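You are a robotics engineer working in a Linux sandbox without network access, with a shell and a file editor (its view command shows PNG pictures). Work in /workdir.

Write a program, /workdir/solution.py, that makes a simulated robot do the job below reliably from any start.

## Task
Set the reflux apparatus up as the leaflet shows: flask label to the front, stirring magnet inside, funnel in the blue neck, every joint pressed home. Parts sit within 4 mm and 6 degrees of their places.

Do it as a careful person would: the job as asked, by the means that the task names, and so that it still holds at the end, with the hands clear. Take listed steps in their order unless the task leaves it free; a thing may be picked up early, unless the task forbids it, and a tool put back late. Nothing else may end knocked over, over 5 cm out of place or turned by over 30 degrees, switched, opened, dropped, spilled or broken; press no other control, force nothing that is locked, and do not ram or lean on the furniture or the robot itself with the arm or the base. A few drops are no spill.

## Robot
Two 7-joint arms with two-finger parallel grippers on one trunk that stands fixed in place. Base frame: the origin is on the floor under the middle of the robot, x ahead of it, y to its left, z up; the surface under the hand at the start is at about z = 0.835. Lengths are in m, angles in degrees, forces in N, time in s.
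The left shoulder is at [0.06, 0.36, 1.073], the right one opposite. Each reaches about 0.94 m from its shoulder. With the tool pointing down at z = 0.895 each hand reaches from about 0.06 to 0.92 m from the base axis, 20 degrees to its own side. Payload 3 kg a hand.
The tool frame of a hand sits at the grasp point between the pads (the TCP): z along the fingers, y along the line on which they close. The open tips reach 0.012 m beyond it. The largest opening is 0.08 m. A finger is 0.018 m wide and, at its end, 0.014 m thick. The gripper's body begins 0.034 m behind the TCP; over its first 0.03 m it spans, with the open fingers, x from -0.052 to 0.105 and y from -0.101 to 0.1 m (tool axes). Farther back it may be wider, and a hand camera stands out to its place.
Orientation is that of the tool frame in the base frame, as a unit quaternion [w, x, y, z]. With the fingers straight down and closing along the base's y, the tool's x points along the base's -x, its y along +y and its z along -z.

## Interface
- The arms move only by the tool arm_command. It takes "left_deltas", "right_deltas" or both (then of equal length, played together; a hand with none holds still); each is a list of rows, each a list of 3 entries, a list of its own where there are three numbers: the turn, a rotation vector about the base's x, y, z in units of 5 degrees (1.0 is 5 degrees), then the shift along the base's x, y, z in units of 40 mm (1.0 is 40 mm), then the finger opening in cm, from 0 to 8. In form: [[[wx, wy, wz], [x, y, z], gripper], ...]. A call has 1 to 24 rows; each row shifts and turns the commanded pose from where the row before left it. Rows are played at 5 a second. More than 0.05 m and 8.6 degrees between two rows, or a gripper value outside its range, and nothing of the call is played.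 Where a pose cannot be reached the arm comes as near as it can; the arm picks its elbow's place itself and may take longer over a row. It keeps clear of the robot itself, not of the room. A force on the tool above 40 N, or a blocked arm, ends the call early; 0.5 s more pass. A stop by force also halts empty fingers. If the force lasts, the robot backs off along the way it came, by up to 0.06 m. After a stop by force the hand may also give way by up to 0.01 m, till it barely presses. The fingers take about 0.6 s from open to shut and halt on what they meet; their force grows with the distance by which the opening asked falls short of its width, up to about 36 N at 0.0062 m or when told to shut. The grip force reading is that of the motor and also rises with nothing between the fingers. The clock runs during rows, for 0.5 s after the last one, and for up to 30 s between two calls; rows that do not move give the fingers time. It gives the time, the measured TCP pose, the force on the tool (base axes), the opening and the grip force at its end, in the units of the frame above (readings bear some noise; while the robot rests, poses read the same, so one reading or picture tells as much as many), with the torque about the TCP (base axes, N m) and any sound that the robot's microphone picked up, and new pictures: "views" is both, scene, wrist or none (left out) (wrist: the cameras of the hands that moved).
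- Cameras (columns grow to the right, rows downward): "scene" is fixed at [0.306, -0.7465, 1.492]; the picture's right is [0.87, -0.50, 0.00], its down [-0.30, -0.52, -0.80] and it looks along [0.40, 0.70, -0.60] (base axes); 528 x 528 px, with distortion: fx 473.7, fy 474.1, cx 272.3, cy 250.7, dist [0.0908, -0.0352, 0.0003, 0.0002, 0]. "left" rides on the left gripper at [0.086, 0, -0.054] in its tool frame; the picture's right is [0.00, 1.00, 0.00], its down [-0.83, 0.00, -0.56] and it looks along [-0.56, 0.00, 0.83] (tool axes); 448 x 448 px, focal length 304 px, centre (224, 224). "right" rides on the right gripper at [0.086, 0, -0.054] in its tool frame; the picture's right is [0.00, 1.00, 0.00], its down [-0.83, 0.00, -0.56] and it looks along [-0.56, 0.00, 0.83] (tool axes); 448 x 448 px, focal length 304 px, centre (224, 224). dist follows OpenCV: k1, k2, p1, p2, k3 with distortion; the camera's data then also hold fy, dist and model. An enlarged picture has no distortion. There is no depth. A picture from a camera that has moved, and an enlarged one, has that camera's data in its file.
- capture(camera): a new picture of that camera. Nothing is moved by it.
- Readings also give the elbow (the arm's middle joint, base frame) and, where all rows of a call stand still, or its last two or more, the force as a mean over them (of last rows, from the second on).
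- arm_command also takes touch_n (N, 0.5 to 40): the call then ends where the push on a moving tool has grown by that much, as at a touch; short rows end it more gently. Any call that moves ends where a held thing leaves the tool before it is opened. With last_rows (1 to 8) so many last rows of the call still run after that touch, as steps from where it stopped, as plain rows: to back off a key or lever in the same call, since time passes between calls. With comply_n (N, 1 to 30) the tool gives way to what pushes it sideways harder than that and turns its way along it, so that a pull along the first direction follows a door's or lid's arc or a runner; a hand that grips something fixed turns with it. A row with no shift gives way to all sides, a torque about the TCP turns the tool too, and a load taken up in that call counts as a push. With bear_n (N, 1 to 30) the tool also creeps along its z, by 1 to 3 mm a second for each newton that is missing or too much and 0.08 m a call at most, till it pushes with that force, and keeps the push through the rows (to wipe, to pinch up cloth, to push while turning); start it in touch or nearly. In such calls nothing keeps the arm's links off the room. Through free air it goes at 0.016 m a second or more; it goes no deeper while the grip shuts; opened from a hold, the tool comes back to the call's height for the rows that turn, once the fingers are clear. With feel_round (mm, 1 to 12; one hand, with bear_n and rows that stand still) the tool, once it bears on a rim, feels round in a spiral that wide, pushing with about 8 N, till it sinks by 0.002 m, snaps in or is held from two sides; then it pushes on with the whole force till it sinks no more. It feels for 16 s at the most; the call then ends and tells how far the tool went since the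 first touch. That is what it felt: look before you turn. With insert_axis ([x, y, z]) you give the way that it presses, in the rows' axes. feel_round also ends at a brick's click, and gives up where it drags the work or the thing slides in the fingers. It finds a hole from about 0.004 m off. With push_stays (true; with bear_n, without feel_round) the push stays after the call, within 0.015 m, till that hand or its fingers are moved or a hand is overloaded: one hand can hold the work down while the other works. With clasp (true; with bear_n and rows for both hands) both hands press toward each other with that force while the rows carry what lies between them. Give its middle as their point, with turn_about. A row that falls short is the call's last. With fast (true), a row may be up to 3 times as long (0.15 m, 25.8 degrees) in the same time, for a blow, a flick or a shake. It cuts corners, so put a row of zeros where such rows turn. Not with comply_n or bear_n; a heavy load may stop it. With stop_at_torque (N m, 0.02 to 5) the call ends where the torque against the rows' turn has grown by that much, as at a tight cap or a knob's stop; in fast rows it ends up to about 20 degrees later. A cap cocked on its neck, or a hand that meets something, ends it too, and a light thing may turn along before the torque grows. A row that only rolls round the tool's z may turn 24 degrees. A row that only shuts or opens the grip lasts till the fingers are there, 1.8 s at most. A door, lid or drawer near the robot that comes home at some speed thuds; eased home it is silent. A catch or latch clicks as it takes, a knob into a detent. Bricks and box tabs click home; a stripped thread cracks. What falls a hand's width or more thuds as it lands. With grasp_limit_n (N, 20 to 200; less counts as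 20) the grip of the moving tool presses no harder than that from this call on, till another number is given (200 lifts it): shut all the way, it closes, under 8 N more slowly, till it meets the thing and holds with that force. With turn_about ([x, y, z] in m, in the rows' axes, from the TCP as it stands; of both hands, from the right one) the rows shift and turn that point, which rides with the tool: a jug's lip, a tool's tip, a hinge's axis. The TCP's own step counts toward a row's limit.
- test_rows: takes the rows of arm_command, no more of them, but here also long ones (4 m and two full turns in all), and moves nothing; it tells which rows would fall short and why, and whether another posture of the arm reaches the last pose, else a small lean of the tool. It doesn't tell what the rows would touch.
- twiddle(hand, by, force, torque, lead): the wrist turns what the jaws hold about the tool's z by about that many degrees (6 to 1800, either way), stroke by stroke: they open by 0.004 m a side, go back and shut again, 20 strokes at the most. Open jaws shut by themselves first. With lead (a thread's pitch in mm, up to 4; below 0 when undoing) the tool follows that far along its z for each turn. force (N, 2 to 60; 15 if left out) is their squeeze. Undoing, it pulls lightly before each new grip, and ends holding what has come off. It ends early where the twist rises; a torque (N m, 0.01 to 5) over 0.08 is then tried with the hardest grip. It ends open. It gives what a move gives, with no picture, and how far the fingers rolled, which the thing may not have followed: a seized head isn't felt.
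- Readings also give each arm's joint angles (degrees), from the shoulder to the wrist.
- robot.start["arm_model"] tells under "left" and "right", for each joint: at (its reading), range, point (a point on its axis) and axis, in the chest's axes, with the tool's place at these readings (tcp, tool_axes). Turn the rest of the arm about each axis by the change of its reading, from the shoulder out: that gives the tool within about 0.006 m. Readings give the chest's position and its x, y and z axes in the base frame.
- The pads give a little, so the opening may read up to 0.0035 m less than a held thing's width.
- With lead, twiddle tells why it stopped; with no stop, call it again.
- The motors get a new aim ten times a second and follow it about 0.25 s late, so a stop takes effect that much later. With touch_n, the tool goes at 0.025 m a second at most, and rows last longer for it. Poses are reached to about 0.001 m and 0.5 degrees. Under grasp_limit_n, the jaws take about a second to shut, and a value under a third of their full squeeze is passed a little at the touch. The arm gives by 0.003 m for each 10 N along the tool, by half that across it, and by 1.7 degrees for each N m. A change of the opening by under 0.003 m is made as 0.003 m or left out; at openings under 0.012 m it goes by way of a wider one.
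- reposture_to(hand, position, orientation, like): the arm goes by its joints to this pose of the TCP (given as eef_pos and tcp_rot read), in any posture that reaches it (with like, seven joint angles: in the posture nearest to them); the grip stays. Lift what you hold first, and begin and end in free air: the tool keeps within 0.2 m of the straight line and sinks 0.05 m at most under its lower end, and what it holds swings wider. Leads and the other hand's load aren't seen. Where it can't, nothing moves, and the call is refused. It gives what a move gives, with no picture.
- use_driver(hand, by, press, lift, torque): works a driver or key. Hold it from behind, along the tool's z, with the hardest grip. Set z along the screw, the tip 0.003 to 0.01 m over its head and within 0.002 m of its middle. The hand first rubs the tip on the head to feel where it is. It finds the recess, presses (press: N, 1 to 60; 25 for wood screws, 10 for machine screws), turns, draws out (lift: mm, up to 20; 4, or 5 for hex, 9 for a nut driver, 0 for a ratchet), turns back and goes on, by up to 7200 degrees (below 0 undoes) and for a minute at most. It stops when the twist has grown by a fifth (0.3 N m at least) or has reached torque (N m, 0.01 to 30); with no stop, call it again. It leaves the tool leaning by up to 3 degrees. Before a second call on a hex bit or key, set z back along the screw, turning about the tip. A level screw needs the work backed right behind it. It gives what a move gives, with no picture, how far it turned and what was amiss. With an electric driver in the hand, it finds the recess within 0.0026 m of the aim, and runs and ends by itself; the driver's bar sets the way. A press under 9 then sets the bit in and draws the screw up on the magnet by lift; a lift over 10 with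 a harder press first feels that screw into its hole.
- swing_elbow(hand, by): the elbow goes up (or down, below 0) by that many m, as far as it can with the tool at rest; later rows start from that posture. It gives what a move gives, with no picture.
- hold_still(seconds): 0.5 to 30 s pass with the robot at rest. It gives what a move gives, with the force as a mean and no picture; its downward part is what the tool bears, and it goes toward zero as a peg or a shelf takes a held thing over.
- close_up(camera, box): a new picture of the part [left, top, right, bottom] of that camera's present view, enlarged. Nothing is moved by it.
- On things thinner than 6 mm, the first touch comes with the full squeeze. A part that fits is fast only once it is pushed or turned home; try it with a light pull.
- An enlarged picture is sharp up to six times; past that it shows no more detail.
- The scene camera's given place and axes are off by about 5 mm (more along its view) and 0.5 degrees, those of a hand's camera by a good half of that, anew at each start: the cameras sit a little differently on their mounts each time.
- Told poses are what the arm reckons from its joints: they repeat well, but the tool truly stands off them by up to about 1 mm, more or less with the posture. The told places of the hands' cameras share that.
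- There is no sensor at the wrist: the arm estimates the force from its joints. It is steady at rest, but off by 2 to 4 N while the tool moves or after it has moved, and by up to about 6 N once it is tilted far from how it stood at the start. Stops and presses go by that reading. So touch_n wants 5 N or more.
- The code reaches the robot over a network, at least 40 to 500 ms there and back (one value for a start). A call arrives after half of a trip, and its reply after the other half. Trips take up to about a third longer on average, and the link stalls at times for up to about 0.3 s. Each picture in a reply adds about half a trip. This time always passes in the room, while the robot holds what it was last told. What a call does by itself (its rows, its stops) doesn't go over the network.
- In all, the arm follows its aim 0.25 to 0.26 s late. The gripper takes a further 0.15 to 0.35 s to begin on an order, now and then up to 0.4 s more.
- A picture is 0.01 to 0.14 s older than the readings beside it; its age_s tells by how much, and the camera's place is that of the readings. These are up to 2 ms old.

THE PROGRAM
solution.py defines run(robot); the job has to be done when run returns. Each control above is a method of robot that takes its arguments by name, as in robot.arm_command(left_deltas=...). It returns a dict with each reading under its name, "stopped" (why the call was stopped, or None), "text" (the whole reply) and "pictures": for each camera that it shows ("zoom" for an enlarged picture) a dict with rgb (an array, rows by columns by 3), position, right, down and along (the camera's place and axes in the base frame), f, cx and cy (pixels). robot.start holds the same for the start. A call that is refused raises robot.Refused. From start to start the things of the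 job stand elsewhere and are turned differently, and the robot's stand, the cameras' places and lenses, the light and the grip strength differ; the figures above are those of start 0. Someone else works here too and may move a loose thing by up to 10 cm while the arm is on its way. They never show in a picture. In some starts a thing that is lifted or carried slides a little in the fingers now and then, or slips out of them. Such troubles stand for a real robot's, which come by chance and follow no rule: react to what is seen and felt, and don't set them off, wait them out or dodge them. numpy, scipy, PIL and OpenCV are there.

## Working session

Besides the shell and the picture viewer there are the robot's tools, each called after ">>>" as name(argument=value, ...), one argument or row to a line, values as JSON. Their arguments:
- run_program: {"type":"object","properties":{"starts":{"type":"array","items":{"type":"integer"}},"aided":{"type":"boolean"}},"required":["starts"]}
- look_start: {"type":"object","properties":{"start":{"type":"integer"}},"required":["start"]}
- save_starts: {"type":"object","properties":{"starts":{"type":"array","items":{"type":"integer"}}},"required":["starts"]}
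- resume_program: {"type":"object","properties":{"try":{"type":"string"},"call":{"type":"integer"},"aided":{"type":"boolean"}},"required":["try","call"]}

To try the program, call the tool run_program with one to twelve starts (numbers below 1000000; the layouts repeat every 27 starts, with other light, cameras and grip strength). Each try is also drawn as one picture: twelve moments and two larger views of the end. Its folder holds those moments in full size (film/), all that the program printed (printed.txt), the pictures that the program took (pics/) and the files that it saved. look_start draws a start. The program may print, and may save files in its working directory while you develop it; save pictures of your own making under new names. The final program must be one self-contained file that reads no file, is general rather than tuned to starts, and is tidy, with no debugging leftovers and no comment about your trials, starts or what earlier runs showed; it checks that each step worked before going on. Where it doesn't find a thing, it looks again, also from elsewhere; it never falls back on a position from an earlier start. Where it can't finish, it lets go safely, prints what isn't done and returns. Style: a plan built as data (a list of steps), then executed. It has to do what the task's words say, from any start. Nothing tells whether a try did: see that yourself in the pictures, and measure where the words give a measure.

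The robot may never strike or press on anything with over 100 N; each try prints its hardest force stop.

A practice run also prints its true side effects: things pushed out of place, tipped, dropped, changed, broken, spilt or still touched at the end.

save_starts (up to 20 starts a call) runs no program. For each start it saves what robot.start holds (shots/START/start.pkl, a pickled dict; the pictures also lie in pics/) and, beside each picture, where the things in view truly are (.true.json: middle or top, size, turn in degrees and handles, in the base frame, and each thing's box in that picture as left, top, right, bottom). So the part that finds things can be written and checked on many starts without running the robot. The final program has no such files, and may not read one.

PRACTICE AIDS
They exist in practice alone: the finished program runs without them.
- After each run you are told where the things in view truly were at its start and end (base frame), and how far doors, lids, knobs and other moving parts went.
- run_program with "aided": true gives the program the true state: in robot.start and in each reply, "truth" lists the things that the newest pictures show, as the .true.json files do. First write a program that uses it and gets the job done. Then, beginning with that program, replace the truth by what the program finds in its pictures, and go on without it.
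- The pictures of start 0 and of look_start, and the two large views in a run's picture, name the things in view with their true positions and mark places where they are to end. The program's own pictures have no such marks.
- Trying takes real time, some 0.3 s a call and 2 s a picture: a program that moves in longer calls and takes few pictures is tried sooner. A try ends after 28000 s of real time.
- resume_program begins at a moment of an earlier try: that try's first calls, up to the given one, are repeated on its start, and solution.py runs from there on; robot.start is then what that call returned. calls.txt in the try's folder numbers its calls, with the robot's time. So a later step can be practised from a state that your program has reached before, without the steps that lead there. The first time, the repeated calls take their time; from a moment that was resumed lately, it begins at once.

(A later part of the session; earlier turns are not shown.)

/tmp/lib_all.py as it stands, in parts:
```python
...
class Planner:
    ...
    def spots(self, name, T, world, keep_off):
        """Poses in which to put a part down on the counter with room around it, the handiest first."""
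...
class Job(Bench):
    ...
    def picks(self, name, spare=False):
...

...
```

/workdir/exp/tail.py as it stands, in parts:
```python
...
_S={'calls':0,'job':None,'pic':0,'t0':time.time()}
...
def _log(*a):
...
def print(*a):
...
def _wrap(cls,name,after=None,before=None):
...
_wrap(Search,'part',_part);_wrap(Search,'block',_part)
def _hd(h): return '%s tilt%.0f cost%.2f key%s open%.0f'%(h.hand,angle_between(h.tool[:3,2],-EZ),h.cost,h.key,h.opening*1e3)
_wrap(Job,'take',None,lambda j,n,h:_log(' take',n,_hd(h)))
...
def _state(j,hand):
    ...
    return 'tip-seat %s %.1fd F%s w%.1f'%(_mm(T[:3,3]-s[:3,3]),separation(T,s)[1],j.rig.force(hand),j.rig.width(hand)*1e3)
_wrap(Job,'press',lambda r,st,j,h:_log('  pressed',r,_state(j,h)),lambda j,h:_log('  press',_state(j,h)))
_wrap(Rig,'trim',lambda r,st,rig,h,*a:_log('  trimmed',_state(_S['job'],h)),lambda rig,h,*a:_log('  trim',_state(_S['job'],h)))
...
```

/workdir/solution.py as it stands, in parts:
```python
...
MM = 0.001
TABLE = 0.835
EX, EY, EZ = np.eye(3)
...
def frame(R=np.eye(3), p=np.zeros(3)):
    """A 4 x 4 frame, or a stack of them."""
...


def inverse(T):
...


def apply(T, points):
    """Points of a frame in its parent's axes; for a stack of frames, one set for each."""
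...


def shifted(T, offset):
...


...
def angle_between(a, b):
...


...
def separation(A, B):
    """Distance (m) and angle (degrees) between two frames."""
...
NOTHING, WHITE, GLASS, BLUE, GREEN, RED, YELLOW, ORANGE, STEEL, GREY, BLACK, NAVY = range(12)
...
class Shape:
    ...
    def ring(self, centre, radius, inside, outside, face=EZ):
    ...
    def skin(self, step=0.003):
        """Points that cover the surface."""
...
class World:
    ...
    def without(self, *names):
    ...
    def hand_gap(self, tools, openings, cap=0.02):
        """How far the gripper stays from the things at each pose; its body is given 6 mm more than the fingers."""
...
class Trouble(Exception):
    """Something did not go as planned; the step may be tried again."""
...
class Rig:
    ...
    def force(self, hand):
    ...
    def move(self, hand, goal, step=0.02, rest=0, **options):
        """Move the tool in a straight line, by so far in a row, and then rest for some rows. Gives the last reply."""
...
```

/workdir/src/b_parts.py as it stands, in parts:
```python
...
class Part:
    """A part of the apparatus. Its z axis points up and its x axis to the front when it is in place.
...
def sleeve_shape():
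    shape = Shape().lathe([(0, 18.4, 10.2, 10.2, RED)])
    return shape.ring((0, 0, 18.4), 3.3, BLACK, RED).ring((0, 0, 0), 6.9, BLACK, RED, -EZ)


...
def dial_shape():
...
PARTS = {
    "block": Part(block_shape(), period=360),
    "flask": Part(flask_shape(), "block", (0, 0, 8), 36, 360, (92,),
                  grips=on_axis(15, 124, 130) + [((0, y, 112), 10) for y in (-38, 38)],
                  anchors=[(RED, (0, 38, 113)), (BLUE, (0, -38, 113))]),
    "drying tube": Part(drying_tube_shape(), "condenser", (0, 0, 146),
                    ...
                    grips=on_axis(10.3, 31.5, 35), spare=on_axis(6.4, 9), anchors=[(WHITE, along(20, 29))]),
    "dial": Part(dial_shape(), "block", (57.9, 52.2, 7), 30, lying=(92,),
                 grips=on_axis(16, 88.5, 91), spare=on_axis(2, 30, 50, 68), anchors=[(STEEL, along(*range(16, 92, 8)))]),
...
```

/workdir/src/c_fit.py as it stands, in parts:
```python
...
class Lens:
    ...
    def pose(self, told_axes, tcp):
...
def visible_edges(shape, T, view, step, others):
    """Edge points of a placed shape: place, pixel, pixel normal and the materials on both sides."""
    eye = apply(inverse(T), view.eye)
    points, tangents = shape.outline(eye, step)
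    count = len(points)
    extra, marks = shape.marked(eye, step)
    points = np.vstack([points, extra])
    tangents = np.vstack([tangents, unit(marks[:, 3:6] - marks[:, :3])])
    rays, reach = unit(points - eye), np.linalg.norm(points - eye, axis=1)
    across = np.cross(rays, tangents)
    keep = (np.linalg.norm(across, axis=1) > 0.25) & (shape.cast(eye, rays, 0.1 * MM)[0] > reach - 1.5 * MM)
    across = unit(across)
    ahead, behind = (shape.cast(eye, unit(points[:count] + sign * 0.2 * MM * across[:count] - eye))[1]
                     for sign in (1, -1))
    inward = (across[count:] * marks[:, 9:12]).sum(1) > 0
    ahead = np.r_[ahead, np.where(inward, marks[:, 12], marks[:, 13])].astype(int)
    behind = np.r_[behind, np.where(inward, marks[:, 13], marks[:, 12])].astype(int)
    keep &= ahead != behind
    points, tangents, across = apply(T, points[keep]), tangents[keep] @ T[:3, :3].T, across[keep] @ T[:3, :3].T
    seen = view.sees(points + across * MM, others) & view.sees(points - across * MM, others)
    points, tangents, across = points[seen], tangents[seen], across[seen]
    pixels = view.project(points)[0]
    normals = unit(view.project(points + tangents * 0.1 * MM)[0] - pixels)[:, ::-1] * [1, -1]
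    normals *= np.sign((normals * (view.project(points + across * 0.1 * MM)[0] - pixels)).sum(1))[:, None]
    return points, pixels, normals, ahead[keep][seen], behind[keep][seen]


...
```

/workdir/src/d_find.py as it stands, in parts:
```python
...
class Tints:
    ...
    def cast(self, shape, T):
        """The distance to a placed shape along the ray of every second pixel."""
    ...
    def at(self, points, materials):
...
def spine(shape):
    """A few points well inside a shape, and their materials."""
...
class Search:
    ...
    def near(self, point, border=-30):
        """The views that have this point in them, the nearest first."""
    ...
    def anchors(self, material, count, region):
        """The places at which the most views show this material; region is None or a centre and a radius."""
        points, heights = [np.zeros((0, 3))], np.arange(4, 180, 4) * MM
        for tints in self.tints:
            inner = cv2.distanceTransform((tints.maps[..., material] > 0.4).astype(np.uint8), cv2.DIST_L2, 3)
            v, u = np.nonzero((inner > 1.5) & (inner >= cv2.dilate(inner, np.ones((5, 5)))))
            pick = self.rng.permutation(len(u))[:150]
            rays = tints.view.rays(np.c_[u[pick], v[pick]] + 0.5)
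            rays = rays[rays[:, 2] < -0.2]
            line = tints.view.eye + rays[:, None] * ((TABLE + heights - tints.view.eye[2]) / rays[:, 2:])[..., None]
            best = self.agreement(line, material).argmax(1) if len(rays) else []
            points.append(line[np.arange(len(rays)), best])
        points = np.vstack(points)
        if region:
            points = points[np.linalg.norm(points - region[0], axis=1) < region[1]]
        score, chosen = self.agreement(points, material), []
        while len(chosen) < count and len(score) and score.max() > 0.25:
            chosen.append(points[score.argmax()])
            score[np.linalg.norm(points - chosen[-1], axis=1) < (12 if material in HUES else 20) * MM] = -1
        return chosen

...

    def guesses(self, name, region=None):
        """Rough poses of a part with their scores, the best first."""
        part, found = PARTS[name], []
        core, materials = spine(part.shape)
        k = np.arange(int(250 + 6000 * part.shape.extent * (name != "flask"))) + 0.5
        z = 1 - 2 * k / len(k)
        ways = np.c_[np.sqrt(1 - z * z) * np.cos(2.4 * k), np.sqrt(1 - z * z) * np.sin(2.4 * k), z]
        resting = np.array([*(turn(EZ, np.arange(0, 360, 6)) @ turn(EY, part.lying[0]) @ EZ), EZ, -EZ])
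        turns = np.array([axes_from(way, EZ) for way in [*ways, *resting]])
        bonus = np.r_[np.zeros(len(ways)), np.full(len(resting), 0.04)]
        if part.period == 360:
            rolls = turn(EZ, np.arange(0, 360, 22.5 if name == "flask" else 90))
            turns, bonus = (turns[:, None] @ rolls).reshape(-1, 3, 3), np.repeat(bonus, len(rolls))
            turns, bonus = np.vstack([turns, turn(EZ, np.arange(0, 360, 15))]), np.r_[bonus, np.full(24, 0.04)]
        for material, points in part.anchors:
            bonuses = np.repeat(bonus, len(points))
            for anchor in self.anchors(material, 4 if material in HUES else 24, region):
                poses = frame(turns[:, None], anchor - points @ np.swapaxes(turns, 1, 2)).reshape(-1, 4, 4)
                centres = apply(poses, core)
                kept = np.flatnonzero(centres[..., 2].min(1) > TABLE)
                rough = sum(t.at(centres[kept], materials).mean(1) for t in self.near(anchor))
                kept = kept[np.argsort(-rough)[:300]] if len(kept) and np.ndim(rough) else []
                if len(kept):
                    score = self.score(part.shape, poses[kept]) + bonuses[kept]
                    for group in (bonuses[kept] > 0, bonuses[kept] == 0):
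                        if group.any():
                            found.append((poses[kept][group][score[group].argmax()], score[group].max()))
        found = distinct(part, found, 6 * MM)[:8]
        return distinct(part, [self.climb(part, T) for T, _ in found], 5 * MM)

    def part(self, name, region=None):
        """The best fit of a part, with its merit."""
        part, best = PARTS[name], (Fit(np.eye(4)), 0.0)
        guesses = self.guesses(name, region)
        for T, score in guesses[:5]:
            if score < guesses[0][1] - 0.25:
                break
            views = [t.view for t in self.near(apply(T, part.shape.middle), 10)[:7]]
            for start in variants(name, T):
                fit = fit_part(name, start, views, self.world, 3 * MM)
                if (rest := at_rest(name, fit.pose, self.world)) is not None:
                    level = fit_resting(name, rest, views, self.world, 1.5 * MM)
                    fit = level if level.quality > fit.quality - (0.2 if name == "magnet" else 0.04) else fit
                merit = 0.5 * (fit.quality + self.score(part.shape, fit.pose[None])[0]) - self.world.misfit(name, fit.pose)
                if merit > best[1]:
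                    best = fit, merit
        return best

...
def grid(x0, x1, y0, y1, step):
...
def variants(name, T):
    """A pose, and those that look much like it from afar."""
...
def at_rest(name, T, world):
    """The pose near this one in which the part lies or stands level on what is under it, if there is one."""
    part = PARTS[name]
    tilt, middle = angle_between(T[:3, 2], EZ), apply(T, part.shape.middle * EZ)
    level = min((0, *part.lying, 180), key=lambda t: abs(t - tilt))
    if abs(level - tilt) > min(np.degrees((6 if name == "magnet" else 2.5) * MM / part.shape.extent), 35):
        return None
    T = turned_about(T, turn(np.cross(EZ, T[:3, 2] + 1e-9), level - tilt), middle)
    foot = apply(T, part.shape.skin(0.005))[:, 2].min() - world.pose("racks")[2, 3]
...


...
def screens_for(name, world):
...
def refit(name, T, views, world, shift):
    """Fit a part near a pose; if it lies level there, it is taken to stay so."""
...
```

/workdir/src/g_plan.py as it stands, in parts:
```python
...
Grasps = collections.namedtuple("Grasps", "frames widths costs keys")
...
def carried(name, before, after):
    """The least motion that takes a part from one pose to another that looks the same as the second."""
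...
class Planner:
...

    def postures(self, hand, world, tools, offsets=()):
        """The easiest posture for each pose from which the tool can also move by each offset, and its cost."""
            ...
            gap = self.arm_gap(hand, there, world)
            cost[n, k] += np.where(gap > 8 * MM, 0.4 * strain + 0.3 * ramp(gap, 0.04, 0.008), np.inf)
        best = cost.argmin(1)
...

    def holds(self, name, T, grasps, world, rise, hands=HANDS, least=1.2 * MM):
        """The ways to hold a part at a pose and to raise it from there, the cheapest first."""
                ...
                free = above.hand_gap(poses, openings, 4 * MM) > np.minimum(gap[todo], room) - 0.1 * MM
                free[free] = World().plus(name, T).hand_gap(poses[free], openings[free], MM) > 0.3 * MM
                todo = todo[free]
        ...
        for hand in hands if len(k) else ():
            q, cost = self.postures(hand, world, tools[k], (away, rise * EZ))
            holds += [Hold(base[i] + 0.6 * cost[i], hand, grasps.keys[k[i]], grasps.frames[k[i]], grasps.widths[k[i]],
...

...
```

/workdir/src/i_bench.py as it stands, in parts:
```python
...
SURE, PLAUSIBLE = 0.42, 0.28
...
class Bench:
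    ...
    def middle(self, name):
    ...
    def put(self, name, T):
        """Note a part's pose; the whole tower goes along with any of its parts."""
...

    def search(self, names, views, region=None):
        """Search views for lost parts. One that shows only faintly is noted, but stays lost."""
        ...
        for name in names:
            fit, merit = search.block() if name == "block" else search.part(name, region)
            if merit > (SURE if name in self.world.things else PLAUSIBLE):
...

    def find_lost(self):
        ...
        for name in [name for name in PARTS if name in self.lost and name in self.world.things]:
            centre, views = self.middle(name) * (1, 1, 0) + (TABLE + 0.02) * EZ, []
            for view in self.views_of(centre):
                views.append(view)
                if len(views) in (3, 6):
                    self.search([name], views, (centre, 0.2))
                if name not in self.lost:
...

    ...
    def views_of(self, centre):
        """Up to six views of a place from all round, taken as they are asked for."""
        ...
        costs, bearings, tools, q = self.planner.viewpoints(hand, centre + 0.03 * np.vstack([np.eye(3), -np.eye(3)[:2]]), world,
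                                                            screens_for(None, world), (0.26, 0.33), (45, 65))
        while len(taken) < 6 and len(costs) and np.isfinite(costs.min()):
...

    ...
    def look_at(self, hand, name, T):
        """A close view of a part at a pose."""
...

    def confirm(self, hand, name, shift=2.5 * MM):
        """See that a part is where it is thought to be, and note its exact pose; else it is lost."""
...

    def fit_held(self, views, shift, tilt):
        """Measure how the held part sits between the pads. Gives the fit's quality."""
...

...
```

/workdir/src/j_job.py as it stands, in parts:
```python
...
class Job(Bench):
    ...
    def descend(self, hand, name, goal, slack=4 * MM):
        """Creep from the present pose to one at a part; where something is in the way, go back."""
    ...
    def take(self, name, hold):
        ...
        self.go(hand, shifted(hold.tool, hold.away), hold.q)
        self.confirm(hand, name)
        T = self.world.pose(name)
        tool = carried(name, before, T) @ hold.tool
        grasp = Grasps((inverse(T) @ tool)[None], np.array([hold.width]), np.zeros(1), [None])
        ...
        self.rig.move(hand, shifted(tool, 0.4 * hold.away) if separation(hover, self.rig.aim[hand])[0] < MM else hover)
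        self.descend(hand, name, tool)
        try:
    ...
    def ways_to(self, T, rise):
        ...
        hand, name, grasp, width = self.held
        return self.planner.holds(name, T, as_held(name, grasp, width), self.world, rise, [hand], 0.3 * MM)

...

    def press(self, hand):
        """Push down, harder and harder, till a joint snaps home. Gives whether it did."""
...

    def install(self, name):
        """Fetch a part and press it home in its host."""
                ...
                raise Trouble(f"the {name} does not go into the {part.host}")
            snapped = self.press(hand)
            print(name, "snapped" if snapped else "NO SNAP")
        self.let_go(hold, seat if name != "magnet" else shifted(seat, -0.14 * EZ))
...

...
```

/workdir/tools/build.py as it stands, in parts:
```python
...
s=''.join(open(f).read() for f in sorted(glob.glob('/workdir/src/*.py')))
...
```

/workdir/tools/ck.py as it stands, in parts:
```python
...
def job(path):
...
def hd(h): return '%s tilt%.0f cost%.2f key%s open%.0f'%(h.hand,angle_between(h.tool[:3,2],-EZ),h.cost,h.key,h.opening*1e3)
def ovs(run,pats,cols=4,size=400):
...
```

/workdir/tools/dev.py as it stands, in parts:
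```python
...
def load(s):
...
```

```bash
cd /workdir && ls runs/015_start0/film | tr '\n' ' '; python3 - <<'E'
import cv2,numpy as np,glob
fs=sorted(glob.glob('/workdir/runs/015_start0/film/*'))
fs=[f for f in fs if f.endswith('png')][8:12]
ims=[cv2.resize(cv2.imread(f)[200:480,100:420],None,fx=1.5,fy=1.5) for f in fs]
cv2.imwrite('/tmp/m.png',np.vstack([np.hstack(ims[:2]),np.hstack(ims[2:])]))
E
```

```text
00_0s.png 01_25s.png 02_47s.png 03_98s.png 04_126s.png 05_157s.png 06_196s.png 07_245s.png 08_316s.png 09_399s.png 10_492s.png 11_593s.png 
```

View /tmp/m.png

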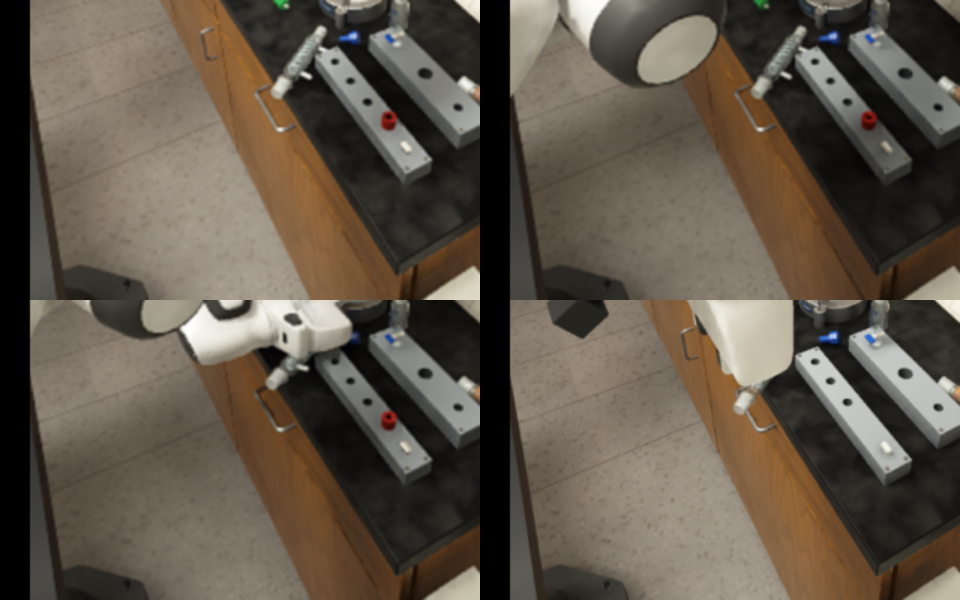

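```bash
cd /workdir && sed -n 1,290p src/a_geom.py | grep -n -A175 '^class Shape' | cut -d- -f2- | cut -c1-170; grep -n '^def ' src/a_geom.py
```

```text
125:class Shape:
    """A rigid thing made of cone frustums and boxes, with lines marked on it. Sizes are given in mm."""

    def __init__(self):
        self.cones = np.zeros((0, 10))
        self.boxes = []
        self.marks = np.zeros((0, 14))
        self.hollow = None
        self._skin = {}

    def lathe(self, profile, base=(0, 0, 0), axis=EZ):
        """Add a turned body; the profile is a list of (z0, z1, r0, r1, material)."""
        axis = unit(axis)
        for z0, z1, r0, r1, material in profile:
            start = (np.asarray(base, float) + axis * z0) * MM
            self.cones = np.vstack([self.cones, [*start, *axis, (z1 - z0) * MM, r0 * MM, r1 * MM, material]])
        return self

    def box(self, low, high, material, R=np.eye(3), base=(0, 0, 0)):
        low, high = np.asarray(low, float), np.asarray(high, float)
        self.boxes.append((frame(R, (R @ (low + high) / 2 + base) * MM), abs(high - low) / 2 * MM, material))
        return self

    def bore(self, profile, base=(0, 0, 0)):
        """Hollow out a turned body. It counts for distances, not for what is seen."""
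        self.hollow = (self.hollow or Shape()).lathe([(*row, NOTHING) for row in profile], base)
        return self

    def mark(self, start, end, face, inward, inside, outside):
        """Add a border between two materials on a face; inward points to the first material."""
        self.marks = np.vstack([self.marks, [*np.multiply(start, MM), *np.multiply(end, MM),
                                             *unit(face), *unit(inward), inside, outside]])
        return self

    def ring(self, centre, radius, inside, outside, face=EZ):
        R = axes_from(face)
        a = np.linspace(0, 2 * np.pi, 49)
        spokes = np.outer(np.cos(a), R[:, 0]) + np.outer(np.sin(a), R[:, 1])
        rim = np.asarray(centre, float) + spokes * radius * 1.0014
        for k in range(48):
            self.mark(rim[k], rim[k + 1], face, -spokes[k] - spokes[k + 1], inside, outside)
        return self

    def border(self, corners, inside, outside, face=EZ):
        for start, end in zip(corners, np.roll(corners, -1, 0)):
            self.mark(start, end, face, np.mean(corners, 0) - (start + end) / 2, inside, outside)
        return self

    def cast(self, origin, rays, shrink=0.0):
        """Distance to the first surface along each unit ray, and its material."""
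        hits, materials = [np.full((len(rays), 1), 9.0)], [[NOTHING]]
        with np.errstate(all="ignore"):
            if len(self.cones):
                axis, length = self.cones[:, 3:6], self.cones[:, 6]
                slope = (self.cones[:, 8] - self.cones[:, 7]) / length
                o = origin - self.cones[:, :3]
                oz, dz = (o * axis).sum(1), rays @ axis.T
                radius = self.cones[:, 7] - shrink * np.hypot(1, slope) + slope * oz
                a = 1 - dz * dz * (1 + slope * slope)
                b = rays @ o.T - dz * (oz + slope * radius)
                c = (o * o).sum(1) - oz * oz - radius * radius
                t = (-b - np.sqrt(b * b - a * c)) / a
                z = oz + t * dz
                t = np.where((z >= shrink) & (z <= length - shrink) & (t > 0), t, 9.0)
                cap = (np.where(dz > 0, shrink, length - shrink) - oz) / dz
                hits.append(np.minimum(t, np.where(((a * cap + 2 * b) * cap + c <= 0) & (cap > 0), cap, 9.0)))
                materials.append(self.cones[:, 9])
            for T, half, material in self.boxes:
                o, d = (origin - T[:3, 3]) @ T[:3, :3], rays @ T[:3, :3]
                middle, reach = -o / d, (half - shrink) / abs(d)
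                near, far = (middle - reach).max(1), (middle + reach).min(1)
                hits.append(np.where((near <= far) & (near > 0), near, 9.0)[:, None])
                materials.append([material])
        hits = np.hstack(hits)
        return hits.min(1), np.concatenate(materials).astype(int)[hits.argmin(1)]

    def distance(self, points):
        """Signed distance of points from the shape."""
        best, line = np.full(len(points), 9.0), None
        for cone in self.cones:
            axis, (length, r0, r1) = cone[3:6], cone[6:9]
            if line is None or axis @ line[3:6] < 0.999 or np.linalg.norm(np.cross(cone[:3] - line[:3], axis)) > 1e-6:
                line, d = cone, points - cone[:3]
                height = d @ axis
                radial = np.sqrt(np.maximum(np.einsum("ij,ij->i", d, d) - height * height, 0))
            z = height - (cone[:3] - line[:3]) @ axis
            across = radial - r0 - (r1 - r0) / length * np.clip(z, 0, length)
            along = abs(z - length / 2) - length / 2
            outside = np.sqrt(np.maximum(across, 0) ** 2 + np.maximum(along, 0) ** 2)
            best = np.minimum(best, np.where(outside > 0, outside, across))
        for T, half, _ in self.boxes:
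            q = abs((points - T[:3, 3]) @ T[:3, :3]) - half
            best = np.minimum(best, np.linalg.norm(np.maximum(q, 0), axis=1) + np.minimum(q.max(1), 0))
        return np.maximum(best, -self.hollow.distance(points)) if self.hollow else best

    def bounds(self):
        """The low and the high corner of a box round the shape."""
        corners = [apply(T, half * sign) for T, half, _ in self.boxes for sign in itertools.product((1, -1), repeat=3)]
        for cone, sign in itertools.product(self.cones, (1, -1)):
            spread = sign * np.sqrt(np.maximum(1 - cone[3:6] ** 2, 0))
            corners += [cone[:3] + cone[7] * spread, cone[:3] + cone[6] * cone[3:6] + cone[8] * spread]
        return np.min(corners, 0), np.max(corners, 0)

    @property
    def middle(self):
        return (self.bounds[0] + self.bounds[1]) / 2

    @property
    def extent(self):
        return float(np.linalg.norm(self.bounds[1] - self.bounds[0]) / 2)

    def skin(self, step=0.003):
        """Points that cover the surface."""
        if step not in self._skin:
            points = []
            for cone in self.cones:
                R, (length, r0, r1) = axes_from(cone[3:6]), cone[6:9]
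                rows = [(s * length, r0 + s * (r1 - r0))
                        for s in np.linspace(0, 1, 2 + int(np.hypot(length, r1 - r0) / step))]
                rows += [(z, r) for z, rim in ((0, r0), (length, r1)) for r in np.arange(0, rim, step)]
                for z, r in rows:
                    a = np.linspace(0, 2 * np.pi, 4 * (1 + int(1.6 * r / step)), endpoint=False)
                    points.append(np.c_[r * np.cos(a), r * np.sin(a), np.full(len(a), z)] @ R.T + cone[:3])
            for T, half, _ in self.boxes:
                ticks = [np.linspace(-h, h, 2 + int(2 * h / step)) for h in half]
                for k in range(3):
                    face = ticks[:k] + [ticks[k][[0, -1]]] + ticks[k + 1:]
                    points.append(apply(T, np.stack(np.meshgrid(*face), -1).reshape(-1, 3)))
            points = np.unique(np.vstack(points).round(6), axis=0)
            self._skin[step] = points[self.distance(points) > -0.5 * MM]
        return self._skin[step]

    def outline(self, eye, step):
        """Points and tangents of all the lines that may show as edges from this eye."""
        lines, points, tangents = [], [], []
        for cone in self.cones:
            base, axis, (length, r0, r1) = cone[:3], cone[3:6], cone[6:9]
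            R = axes_from(axis, eye - base)
            e = (eye - base) @ R
            cos = (r0 + (r1 - r0) / length * e[2]) / max(e[0], 1e-9)
            if abs(cos) < 1:
                for sign in (1, -1):
                    spoke = R @ [cos, sign * np.sqrt(1 - cos * cos), 0]
                    lines.append((base + r0 * spoke, base + r1 * spoke + length * axis))
            for z, r in ((0, r0), (length, r1)):
                a = np.linspace(0, 2 * np.pi, max(6, int(2 * np.pi * r / step)), endpoint=False)
                points.append(base + z * axis + r * (np.outer(np.cos(a), R[:, 0]) + np.outer(np.sin(a), R[:, 1])))
                tangents.append(np.outer(-np.sin(a), R[:, 0]) + np.outer(np.cos(a), R[:, 1]))
        for T, half, _ in self.boxes:
            for k, a, b in itertools.product(range(3), (1, -1), (1, -1)):
                lines.append(apply(T, [half * np.insert([a, b], k, end) for end in (1, -1)]))
        for start, end in lines:
            n = max(1, int(round(np.linalg.norm(end - start) / step)))
            points.append(start + np.outer((np.arange(n) + 0.5) / n, end - start))
            tangents.append(np.tile(unit(end - start), (n, 1)))
        return np.vstack(points + [np.zeros((0, 3))]), np.vstack(tangents + [np.zeros((0, 3))])

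    def marked(self, eye, step):
        """Points on the marks that face this eye, each with the row of its mark."""
        marks = self.marks[(unit(eye - self.marks[:, :3]) * self.marks[:, 6:9]).sum(1) > 0.2]
        run = np.r_[0, np.cumsum(np.linalg.norm(marks[:, 3:6] - marks[:, :3], axis=1))]
        at = np.arange(step / 2, run[-1], step)
        k = np.searchsorted(run, at) - 1
        marks = marks[k]
        return marks[:, :3] + unit(marks[:, 3:6] - marks[:, :3]) * (at - run[k])[:, None], marks
25:def unit(v):
30:def dot(a, b):
34:def turn(axis, degrees):
41:def rotvec(R):
45:def frame(R=np.eye(3), p=np.zeros(3)):
53:def inverse(T):
58:def apply(T, points):
65:def shifted(T, offset):
69:def backed(T, distance):
74:def turned_about(T, R, point):
78:def axes_from(z, x_hint=EX):
88:def angle_between(a, b):
92:def angle_about(axis, a, b):
97:def heading(v):
101:def wrap(degrees, period=360.0):
105:def separation(A, B):
111:def blend(A, B, share):
```

```bash
cd /workdir && cat > tools/ed.py <<'E'
def sub(path, old, new, count=1):
    path='/workdir/'+path; s=open(path).read()
    assert s.count(old)>=1, ('missing',path,old[:60])
    assert count==0 or s.count(old)==count, ('count',s.count(old),old[:60])
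    open(path,'w').write(s.replace(old,new))
def between(path, start, end, new):
    path='/workdir/'+path; s=open(path).read()
    i=s.index(start); j=s.index(end,i+1) if end else len(s)
    open(path,'w').write(s[:i]+new+s[j:])
E
cat > /tmp/e.py <<'E'
exec(open('/workdir/tools/ed.py').read())
sub('src/b_parts.py','shape.ring((0, 0, 18.4), 3.3, BLACK, RED)','shape.ring((0, 0, 16.3), 3.5, BLACK, RED)')
sub('src/b_parts.py','"dial": Part(dial_shape(), "block", (57.9, 52.2, 7), 30','"dial": Part(dial_shape(), "block", (57.9, 52.2, 4), 33')
sub('src/c_fit.py','''    keep = (np.linalg.norm(across, axis=1) > 0.25) & (shape.cast(eye, rays, 0.1 * MM)[0] > reach - 1.5 * MM)
''','''    sunk = np.repeat([1.5 * MM, 3.5 * MM], [count, len(extra)])
    keep = (np.linalg.norm(across, axis=1) > 0.25) & (shape.cast(eye, rays, 0.1 * MM)[0] > reach - sunk)
''')
sub('src/d_find.py','''> min(np.degrees((6 if name == "magnet" else 2.5) * MM / part.shape.extent), 35):''','''> (45 if name == "magnet" else np.degrees(2.5 * MM / part.shape.extent)):''')
# search: shifted copies of the last known pose
sub('src/d_find.py','''    def guesses(self, name, region=None):
        """Rough poses of a part with their scores, the best first."""
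        part, found = PARTS[name], []
        core, materials = spine(part.shape)
''','''    def shortlist(self, shape, poses, place):
        """The numbers of the poses in which the views of a place show most of a shape's core."""
        core, materials = spine(shape)
        centres = apply(poses, core)
        kept = np.flatnonzero(centres[..., 2].min(1) > TABLE)
        rough = sum(t.at(centres[kept], materials).mean(1) for t in self.near(place))
        return kept[np.argsort(-rough)[:300]] if len(kept) and np.ndim(rough) else []

    def shifts(self, name, T):
        """The best rough pose, with its score, of a part that has been moved along the counter from a pose."""
        shape = PARTS[name].shape
        places = grid(-0.13, 0.13, -0.13, 0.13, 0.003 + shape.extent / 30)
        drops = {0, round(TABLE - apply(T, shape.skin(0.005))[:, 2].min(), 2)}
        poses = np.vstack([frame(p=np.c_[places, np.full(len(places), drop)]) @ T for drop in drops])
        poses = poses[self.shortlist(shape, poses, apply(T, shape.middle))]
        score = self.score(shape, poses) if len(poses) else []
        return [(poses[score.argmax()], score.max() + 0.04)] if len(poses) else []

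    def guesses(self, name, last=None):
        """Rough poses of a part with their scores, the best first; last: the pose near which to search."""
        part = PARTS[name]
        found, region = ([], None) if last is None else (self.shifts(name, last), apply(last, part.shape.middle))
''')
between('src/d_find.py','''                centres = apply(poses, core)
                kept = np.flatnonzero''','''                if len(kept):
                    score''','''                kept = self.shortlist(part.shape, poses, anchor)
''')
sub('src/d_find.py','region is None or a centre and a radius."""','region is None or a point to keep near."""')
sub('src/d_find.py','''        if region:
            points = points[np.linalg.norm(points - region[0], axis=1) < region[1]]''','''        if region is not None:
            points = points[np.linalg.norm((points - region)[:, :2], axis=1) < 0.2]''')
sub('src/d_find.py','def part(self, name, region=None):','def part(self, name, last=None):')
sub('src/d_find.py','self.guesses(name, region)','self.guesses(name, last)')
sub('src/i_bench.py','def search(self, names, views, region=None):','def search(self, names, views, last=None):')
sub('src/i_bench.py','search.part(name, region)','search.part(name, last)')
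sub('src/i_bench.py','''            centre, views = self.middle(name) * (1, 1, 0) + (TABLE + 0.02) * EZ, []
            for view in self.views_of(centre):''','''            last, views = self.world.pose(name), []
            for view in self.views_of(self.middle(name) * (1, 1, 0) + (TABLE + 0.03) * EZ):''')
sub('src/i_bench.py','self.search([name], views, (centre, 0.2))','self.search([name], views, last)')
sub('src/i_bench.py','screens_for(None, world), (0.26, 0.33), (45, 65))','screens_for(None, world.without(*self.lost)), (0.28, 0.34), (45, 65))')
between('src/i_bench.py','    def confirm(','    def fit_held','''    def confirm(self, hand, name, shift=2.5 * MM, earlier=()):
        """See that a part is where it is thought to be, and note its exact pose; else it is lost. Gives the views."""
        T = self.world.pose(name)
        views = [*earlier, self.look_at(hand, name, T)]
        fits = [refit(name, start, views, self.world, shift) for start in variants(name, T)]
        fit = max(fits, key=lambda fit: fit.quality + 0.08 * (fit is fits[0]))
        if fit.quality < SURE or fit.by_view[-1] < PLAUSIBLE:
            self.lost.add(name)
            raise Trouble(f"the {name} is not where it was")
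        self.put(name, fit.pose)
        return views

''')
# planning margins
sub('src/g_plan.py','def postures(self, hand, world, tools, offsets=()):','def postures(self, hand, world, tools, offsets=(), least=8 * MM):')
sub('src/g_plan.py','np.where(gap > 8 * MM, 0.4 * strain','np.where(gap > least, 0.4 * strain')
sub('src/g_plan.py','self.postures(hand, world, tools[k], (away, rise * EZ))','self.postures(hand, world, tools[k], (away, rise * EZ), 5 * MM + 3 * least)')
sub('src/g_plan.py','hand_gap(poses[free], openings[free], MM) > 0.3 * MM','hand_gap(poses[free], openings[free], MM) > least - MM')
between('src/j_job.py','''        self.confirm(hand, name)
        T = self.world.pose(name)
        tool = carried''','''        self.descend(hand, name, tool)''','''        views = self.confirm(hand, name)
        for share in (0.45, 0):
            T = self.world.pose(name)
            tool = carried(name, before, T) @ hold.tool
            grasp = Grasps((inverse(T) @ tool)[None], np.array([hold.width]), np.zeros(1), [None])
            hover = shifted(tool, hold.away)
            if angle_between(before[:3, 2], T[:3, 2]) > 30 or not self.planner.holds(
                    name, T, grasp, self.world, hold.rise, [hand], -0.3 * MM):
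                self.rig.move(hand, shifted(hold.tool, hold.away))
                raise Replan
            if share:
                if separation(hover, self.rig.aim[hand])[0] > 2 * MM:
                    self.rig.move(hand, hover)
                self.rig.move(hand, shifted(tool, share * hold.away), rest=1)
                self.confirm(hand, name, earlier=views)
''')
sub('src/j_job.py','self.world, rise, [hand], 0.3 * MM)','self.world, rise, [hand], -0.5 * MM)')
between('src/j_job.py','    def press(','    def install','''    def press(self, hand, home):
        """Push down toward a pose of the tool, harder and harder, till a joint snaps home. Gives whether it did."""
        for _ in range(14):
            if "snap" in self.rig.heard or self.rig.force(hand)[2] > 32 or self.rig.tool(hand)[2, 3] < home[2, 3] - 4 * MM:
                break
            if self.rig.move(hand, shifted(self.rig.aim[hand], -2.5 * MM * EZ), rest=1)["stopped"]:
                break
        return "snap" in self.rig.heard

''')
sub('src/j_job.py','''            snapped = self.press(hand)
''','''            snapped = name == "dial" or self.press(hand, hold.tool)
''')
sub('exp/tail.py',"lambda r,st,j,h:_log('  pressed',r,_state(j,h)),lambda j,h:_log","lambda r,st,j,h,*a:_log('  pressed',r,_state(j,h)),lambda j,h,*a:_log")
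sub('exp/tail.py',"def _hd(h)","""def _sv(j,names,views,*a):
    pickle.dump(dict(names=names,args=a,poses={n:T for n,(s,T) in j.world.things.items()},tower=j.tower,views=[(v.rgb,v.pose,v.f,v.centre,v.tcp,v.told_axes) for v in views]),open('search_%d.pkl'%_S['calls'],'wb'))
_wrap(Bench,'search',None,_sv)
def _hd(h)""")
E
python3 /tmp/e.py && python3 tools/build.py exp/tail.py && echo /workdir/runs/015_start0/ck_309.pkl > resume.txt && python3 -c "import ast;ast.parse(open('/workdir/solution.py').read())"
python3 - <<'E'
import pickle,numpy as np
p='/workdir/runs/015_start0/ck_309.pkl';c=pickle.load(open(p,'rb'));print(c['poses']['magnet'])
E
```

```text
2575 lines
[[-0.80772839  0.58855663  0.03429204  0.62507701]
 [-0.2715881  -0.42308995  0.86442744 -0.39034721]
 [ 0.52327312  0.68890928  0.50158674  0.86988128]
 [ 0.          0.          0.          1.        ]]
```

>>> resume_program(
  try="runs/015_start0",
  call=309,
)

```text
start 0: the program ran to its end; ended at 927 s after 392 calls; force stops 0; side effects: none; picture: runs/016_start0/film.png
truly, at the start (base frame, m): heating block middle [0.813, -0.082, 0.864], turned -76.0 degrees; stirring magnet middle [0.625, -0.39, 0.868], turned -90.0 degrees; dial thermometer middle [0.787, 0.189, 0.852], turned 51.0 degrees; three-neck flask middle [0.619, 0.145, 0.884], turned 91.0 degrees; thermometer adaptor middle [0.652, 0.049, 0.845], turned 61.0 degrees; rubber sleeve middle [0.628, -0.342, 0.872], turned -89.0 degrees; stem thermometer middle [0.776, 0.301, 0.925], turned -90.0 degrees; dropping funnel middle [0.733, -0.21, 0.917], turned -90.0 degrees; funnel stopper middle [0.685, -0.137, 0.845], turned 171.0 degrees; coil condenser middle [0.588, -0.153, 0.848], turned -55.0 degrees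; drying tube middle [0.797, -0.362, 0.847], turned -81.0 degrees; vented bung middle [0.622, 0.016, 0.845], turned 96.0 degrees
truly, at the end (base frame, m): heating block middle [0.753, -0.036, 0.864], turned -91.0 degrees; stirring magnet middle [0.763, -0.021, 0.851], turned 41.0 degrees; dial thermometer middle [0.696, -0.086, 0.886], turned 69.0 degrees; three-neck flask middle [0.755, -0.036, 0.911], turned -91.0 degrees; thermometer adaptor middle [0.754, -0.074, 0.968], turned -70.0 degrees; rubber sleeve middle [0.754, -0.074, 0.992], turned -27.0 degrees; stem thermometer middle [0.754, -0.074, 0.96], turned -149.0 degrees; dropping funnel middle [0.753, 0.002, 1.015], turned -89.0 degrees; funnel stopper middle [0.685, -0.137, 0.845], turned 171.0 degrees; coil condenser middle [0.588, -0.153, 0.848], turned -55.0 degrees; drying tube middle [0.797, -0.362, 0.847], turned -81.0 degrees
truly, parts that move: spares drawer slides from 0 (shut) to 350 (open) mm: 0 at the start, 0 to 0 on the way, 0 at the end; weighing drawer slides from 0 (shut) to 350 (open) mm: 0 at the start, 0 to 0 on the way, 0 at the end
Not done: stopper into the funnel; condenser into the middle
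```

```bash
cd /workdir && cut -c1-170 runs/016_start0/log.txt | grep -v '  trim '
```

```text
[309 418s c1] STEP dial thermometer into the block's well
[309 418s c2]  take dial left tilt15 cost0.55 key(False, 80, 0) open52
[325 439s c2]   refit dial q0.85 0.2mm 0.6d
[327 440s c2]   refit dial q0.87 0.7mm 0.0d
[329 443s c3]   refit dial q0.87 0.7mm 0.6d
[332 447s c3]   held dial q0.61 tip [-1.  -1.6  4.5] 2.0d w30.3
[353 469s c4]   host block q0.76 [0.7  0.71 0.88 0.83] [ 0.1 -0.3 -0.2] 0.2d
[353 469s c5]   held dial q0.78 tip [ 2.6 -1.5  0.9] 1.9d w30.3
[354 471s c5]  lined left tilt90 cost0.00 keyNone open52
[355 472s c5]   trimmed tip-seat [ 0.1  0.1 36.2] 0.1d F[ 1.6 -1.5  0.8] w30.3
[356 474s c5] !! dial snapped
[359 479s c5] STEP stirring magnet into the flask
[359 479s c5]  take magnet right tilt15 cost1.00 key(False, 11, 0) open30
[373 496s c5]   refit magnet q0.65 2.4mm 29.9d
[376 500s c6]   refit magnet q0.77 0.4mm 0.4d
[378 502s c6]   refit magnet q0.89 0.5mm 0.7d
[381 506s c6]   held magnet q0.77 tip [-0.1  0.4  0.5] 1.3d w8.8
[402 529s c7]   host flask q0.71 [0.82 0.63 0.67 0.58] [ 0.3  1.  -0.6] 0.0d
[402 529s c7]   held magnet q0.62 tip [ 0.2 -0.1 -0.3] 1.4d w8.8
[403 531s c7]  lined right tilt18 cost0.28 keyNone open31
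[408 536s c7]   trimmed tip-seat [-0.4 -0.5  3.4] 0.4d F[2.3 1.2 0. ] w8.8
[410 539s c7]   HEARD thud
[411 541s c7] STEP adaptor into the red neck
[411 541s c9]  nudge adaptor left 2.00 5 10.0mm 45.0d
[423 560s c9]   refit adaptor q0.99 1.3mm 0.4d
[423 560s c9]   refit adaptor q0.41 0.6mm 1.6d
[431 574s c9]   refit adaptor q0.98 2.8mm 0.4d
[431 574s c9]   refit adaptor q0.42 2.8mm 2.0d
[431 574s c10]  take adaptor right tilt30 cost0.72 key(False, 22, 0) open41
[444 591s c10]   refit adaptor q0.88 2.1mm 0.4d
[444 591s c10]   refit adaptor q0.67 6.1mm 0.2d
[447 593s c10]   refit adaptor q0.85 1.6mm 0.3d
[447 593s c10]   refit adaptor q0.85 11.9mm 0.5d
[449 596s c10]   refit adaptor q0.96 0.6mm 1.0d
[449 596s c10]   refit adaptor q0.95 3.5mm 2.1d
[452 599s c10]   held adaptor q0.90 tip [-0.9 -0.3 -0.7] 0.2d w18.7
[473 622s c12]   host flask q0.77 [0.76 0.83 0.73 0.83] [-0.2 -0.5 -0.3] 0.1d
[473 622s c12]   held adaptor q0.85 tip [ 0.3  0.1 -1.5] 0.8d w18.7
[474 624s c12]  lined right tilt61 cost0.41 keyNone open41
[479 629s c12]   trimmed tip-seat [ 0.4  0.1 23.9] 0.1d F[ 0.5  1.2 -0.3] w18.7
[480 630s c12]   press tip-seat [ 0.2 -0.1  1.2] 0.1d F[0.5 1.  0.7] w18.7
[485 635s c12]   HEARD snap
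[485 635s c12]   pressed True tip-seat [0.4 0.1 0. ] 0.4d F[-4.  -0.6 21.6] w19.0
[485 635s c12] !! adaptor snapped
[488 640s c12] STEP sleeve onto the adaptor
[488 640s c16]  take sleeve right tilt1 cost0.34 key(False, 46, 0) open40
[502 661s c16]   refit sleeve q0.69 2.1mm 0.5d
[502 661s c16]   refit sleeve q0.48 2.0mm 0.5d
[505 663s c16]   refit sleeve q0.70 0.5mm 0.2d
[505 663s c16]   refit sleeve q0.50 0.4mm 0.2d
[507 665s c16]   refit sleeve q0.68 0.8mm 0.3d
[507 665s c16]   refit sleeve q0.47 0.7mm 0.2d
[510 669s c17]   held sleeve q0.53 tip [ 2.1  4.7 -1.8] 15.6d w16.7
[525 687s c18]   host adaptor q0.82 [0.8  0.85] [-0.   0.5  0.4] 0.0d
[525 687s c18]   held sleeve q0.52 tip [ 2.7 -0.4  2.7] 8.9d w16.7
[533 694s c18]   host adaptor q0.80 [0.79 0.81] [ 0.3 -0.4 -0.2] 0.0d
[533 694s c18]   held sleeve q0.75 tip [-0.1 -3.2 -0.8] 6.1d w20.1
[541 701s c19]   host adaptor q0.79 [0.79 0.78] [ 0.1 -0.1 -0.1] 0.0d
[541 701s c19]   held sleeve q0.82 tip [-0.1  0.9  0.4] 0.5d w20.1
[542 703s c19]  lined right tilt1 cost0.23 keyNone open39
[547 708s c19]   trimmed tip-seat [ 0.7 -0.4 10.8] 0.0d F[ 1.6  1.  -0.7] w20.1
[548 709s c19]   press tip-seat [0.3 0.2 1. ] 0.0d F[-0.5 -0.4  0.7] w20.1
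[554 715s c19]   HEARD snap
[554 715s c19]   pressed True tip-seat [-0.1  0.3 -0.5] 0.6d F[-4.1 -1.3 21.1] w20.1
[554 715s c19] !! sleeve snapped
[557 720s c19] STEP stem thermometer through the sleeve
[557 720s c22]  take thermometer left tilt29 cost0.06 key(False, 12, 0) open26
[569 738s c22]   refit thermometer q0.73 1.8mm 0.5d
[571 740s c22]   refit thermometer q0.74 1.8mm 1.3d
[573 742s c22]   refit thermometer q0.80 1.1mm 2.6d
[576 746s c22]   held thermometer q0.79 tip [ 7.2  8.2 -1.2] 3.7d w5.4
[601 774s c24]   host sleeve q0.81 [0.83 0.82 0.82 0.79] [-0.9 -0.4  0.6] 0.0d
[601 774s c24]   held thermometer q0.73 tip [-6.6  1.5  0. ] 4.3d w5.4
[618 787s c24]   host sleeve q0.82 [0.81 0.81 0.83 0.82] [ 0.3 -0.1 -0.4] 0.0d
[618 787s c25]   held thermometer q0.71 tip [-0.1 -1.   0.4] 0.6d w5.4
[619 789s c25]  lined left tilt29 cost0.00 keyNone open27
[624 794s c25]   trimmed tip-seat [ -0.5   0.3 131.1] 0.3d F[1.3 1.9 0.4] w5.4
[625 800s c25]   press tip-seat [-0.2 -0.3  1.3] 0.3d F[1.2 2.7 1.3] w5.4
[630 805s c25]   HEARD snap, pop, pop
[630 805s c25]   pressed True tip-seat [ 1.6 -2.3 -0.6] 0.7d F[ 1.4  2.4 14.6] w5.4
[630 805s c25] !! thermometer snapped
[632 808s c25]   HEARD snap
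[633 810s c25] STEP funnel into the blue neck
[633 810s c27]  take funnel right tilt15 cost0.15 key(False, 96, np.float64(345.0)) open40
[646 829s c28]   refit funnel q0.64 0.7mm 1.3d
[648 831s c28]   refit funnel q0.66 0.2mm 0.4d
[650 833s c28]   refit funnel q0.63 0.3mm 0.2d
[653 838s c28]   held funnel q0.70 tip [ 1.   0.1 -0.4] 0.7d w19.7
[678 865s c30]   host flask q0.61 [0.49 0.51 0.73 0.69] [ 1.1  0.2 -0.8] 0.2d
[678 865s c31]   held funnel q0.52 tip [-1.6  1.2  0.8] 1.9d w19.7
[679 868s c31]  lined right tilt15 cost0.00 keyNone open42
[684 873s c31]   trimmed tip-seat [-0.1  0.8 22.9] 0.2d F[ 0.4  0.6 -0.4] w19.7
[685 875s c31]   press tip-seat [-0.4  0.8  2. ] 0.3d F[0.4 0.8 0.9] w19.7
[688 878s c31]   HEARD snap
[688 878s c31]   pressed True tip-seat [0.2 1.5 1.9] 0.5d F[-0.6  1.2 12. ] w19.7
[688 878s c31] !! funnel snapped
[691 882s c31] STEP stopper into the funnel
[691 882s c44] !! stopper into the funnel: the fingers cannot get at the condenser
[691 882s c54] !! stopper into the funnel: the fingers cannot get at the condenser
[691 882s c66] !! stopper into the funnel: the fingers cannot get at the condenser
[691 882s c80] !! stopper into the funnel: the fingers cannot get at the condenser
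[691 882s c92] !! stopper into the funnel: the fingers cannot get at the condenser
[691 882s c104] !! stopper into the funnel: the fingers cannot get at the condenser
[691 882s c117] !! stopper into the funnel: the fingers cannot get at the condenser
[691 882s c130] !! stopper into the funnel: the fingers cannot get at the condenser
[691 882s c130] !! Not done: stopper into the funnel; condenser into the middle neck; drying tube onto the condenser; bung into the drying tube
[701 927s c130] END real 901s
```

```bash
cd /workdir && cat > /tmp/a.py <<'E'
exec(open('/workdir/tools/ck.py').read())
ovs('016',['0510_held','0525_held','0533_held','0541_held','0576_held','0618_held'],4,360)
j=job('016*/ck_691.pkl');n='condenser'
T,p=j.picks(n);print(len(p),[hd(h) for h in p[:3]],T)
sp=j.planner.spots(n,T,j.world,{});print(len(sp))
T,p=j.picks('stopper');print(len(p),len(j.picks('stopper',True)[1]))
W=j.world
for out in (['dial'],['condenser'],['block','dial','flask','adaptor','sleeve','thermometer','funnel'],['funnel'],['thermometer','sleeve','adaptor']):
    j.world=W.without(*out);print(out,len(j.picks('stopper')[1]),len(j.picks('condenser')[1]))
E
OMP_NUM_THREADS=1 python3 -W ignore /tmp/a.py
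```

```text
0 [] [[-0.572  0.099  0.815  0.515]
 [ 0.802 -0.14   0.58  -0.194]
 [ 0.171  0.985  0.001  0.849]
 [ 0.     0.     0.     1.   ]]
36
0 0
['dial'] 0 22Traceback (most recent call last):
  File "/tmp/a.py", line 9, in <module>
    j.world=W.without(*out);print(out,len(j.picks('stopper')[1]),len(j.picks('condenser')[1]))
                                                                     ~~~~~~~^^^^^^^^^^^^^
  File "/tmp/lib_all.py", line 2270, in picks
    T = upright_roll(name, self.world.pose(name))
                           ~~~~~~~~~~~~~~~^^^^^^
  File "/tmp/lib_all.py", line 1356, in pose
    return self.things[name][1]
           ~~~~~~~~~~~^^^^^^
KeyError: 'condenser'
```

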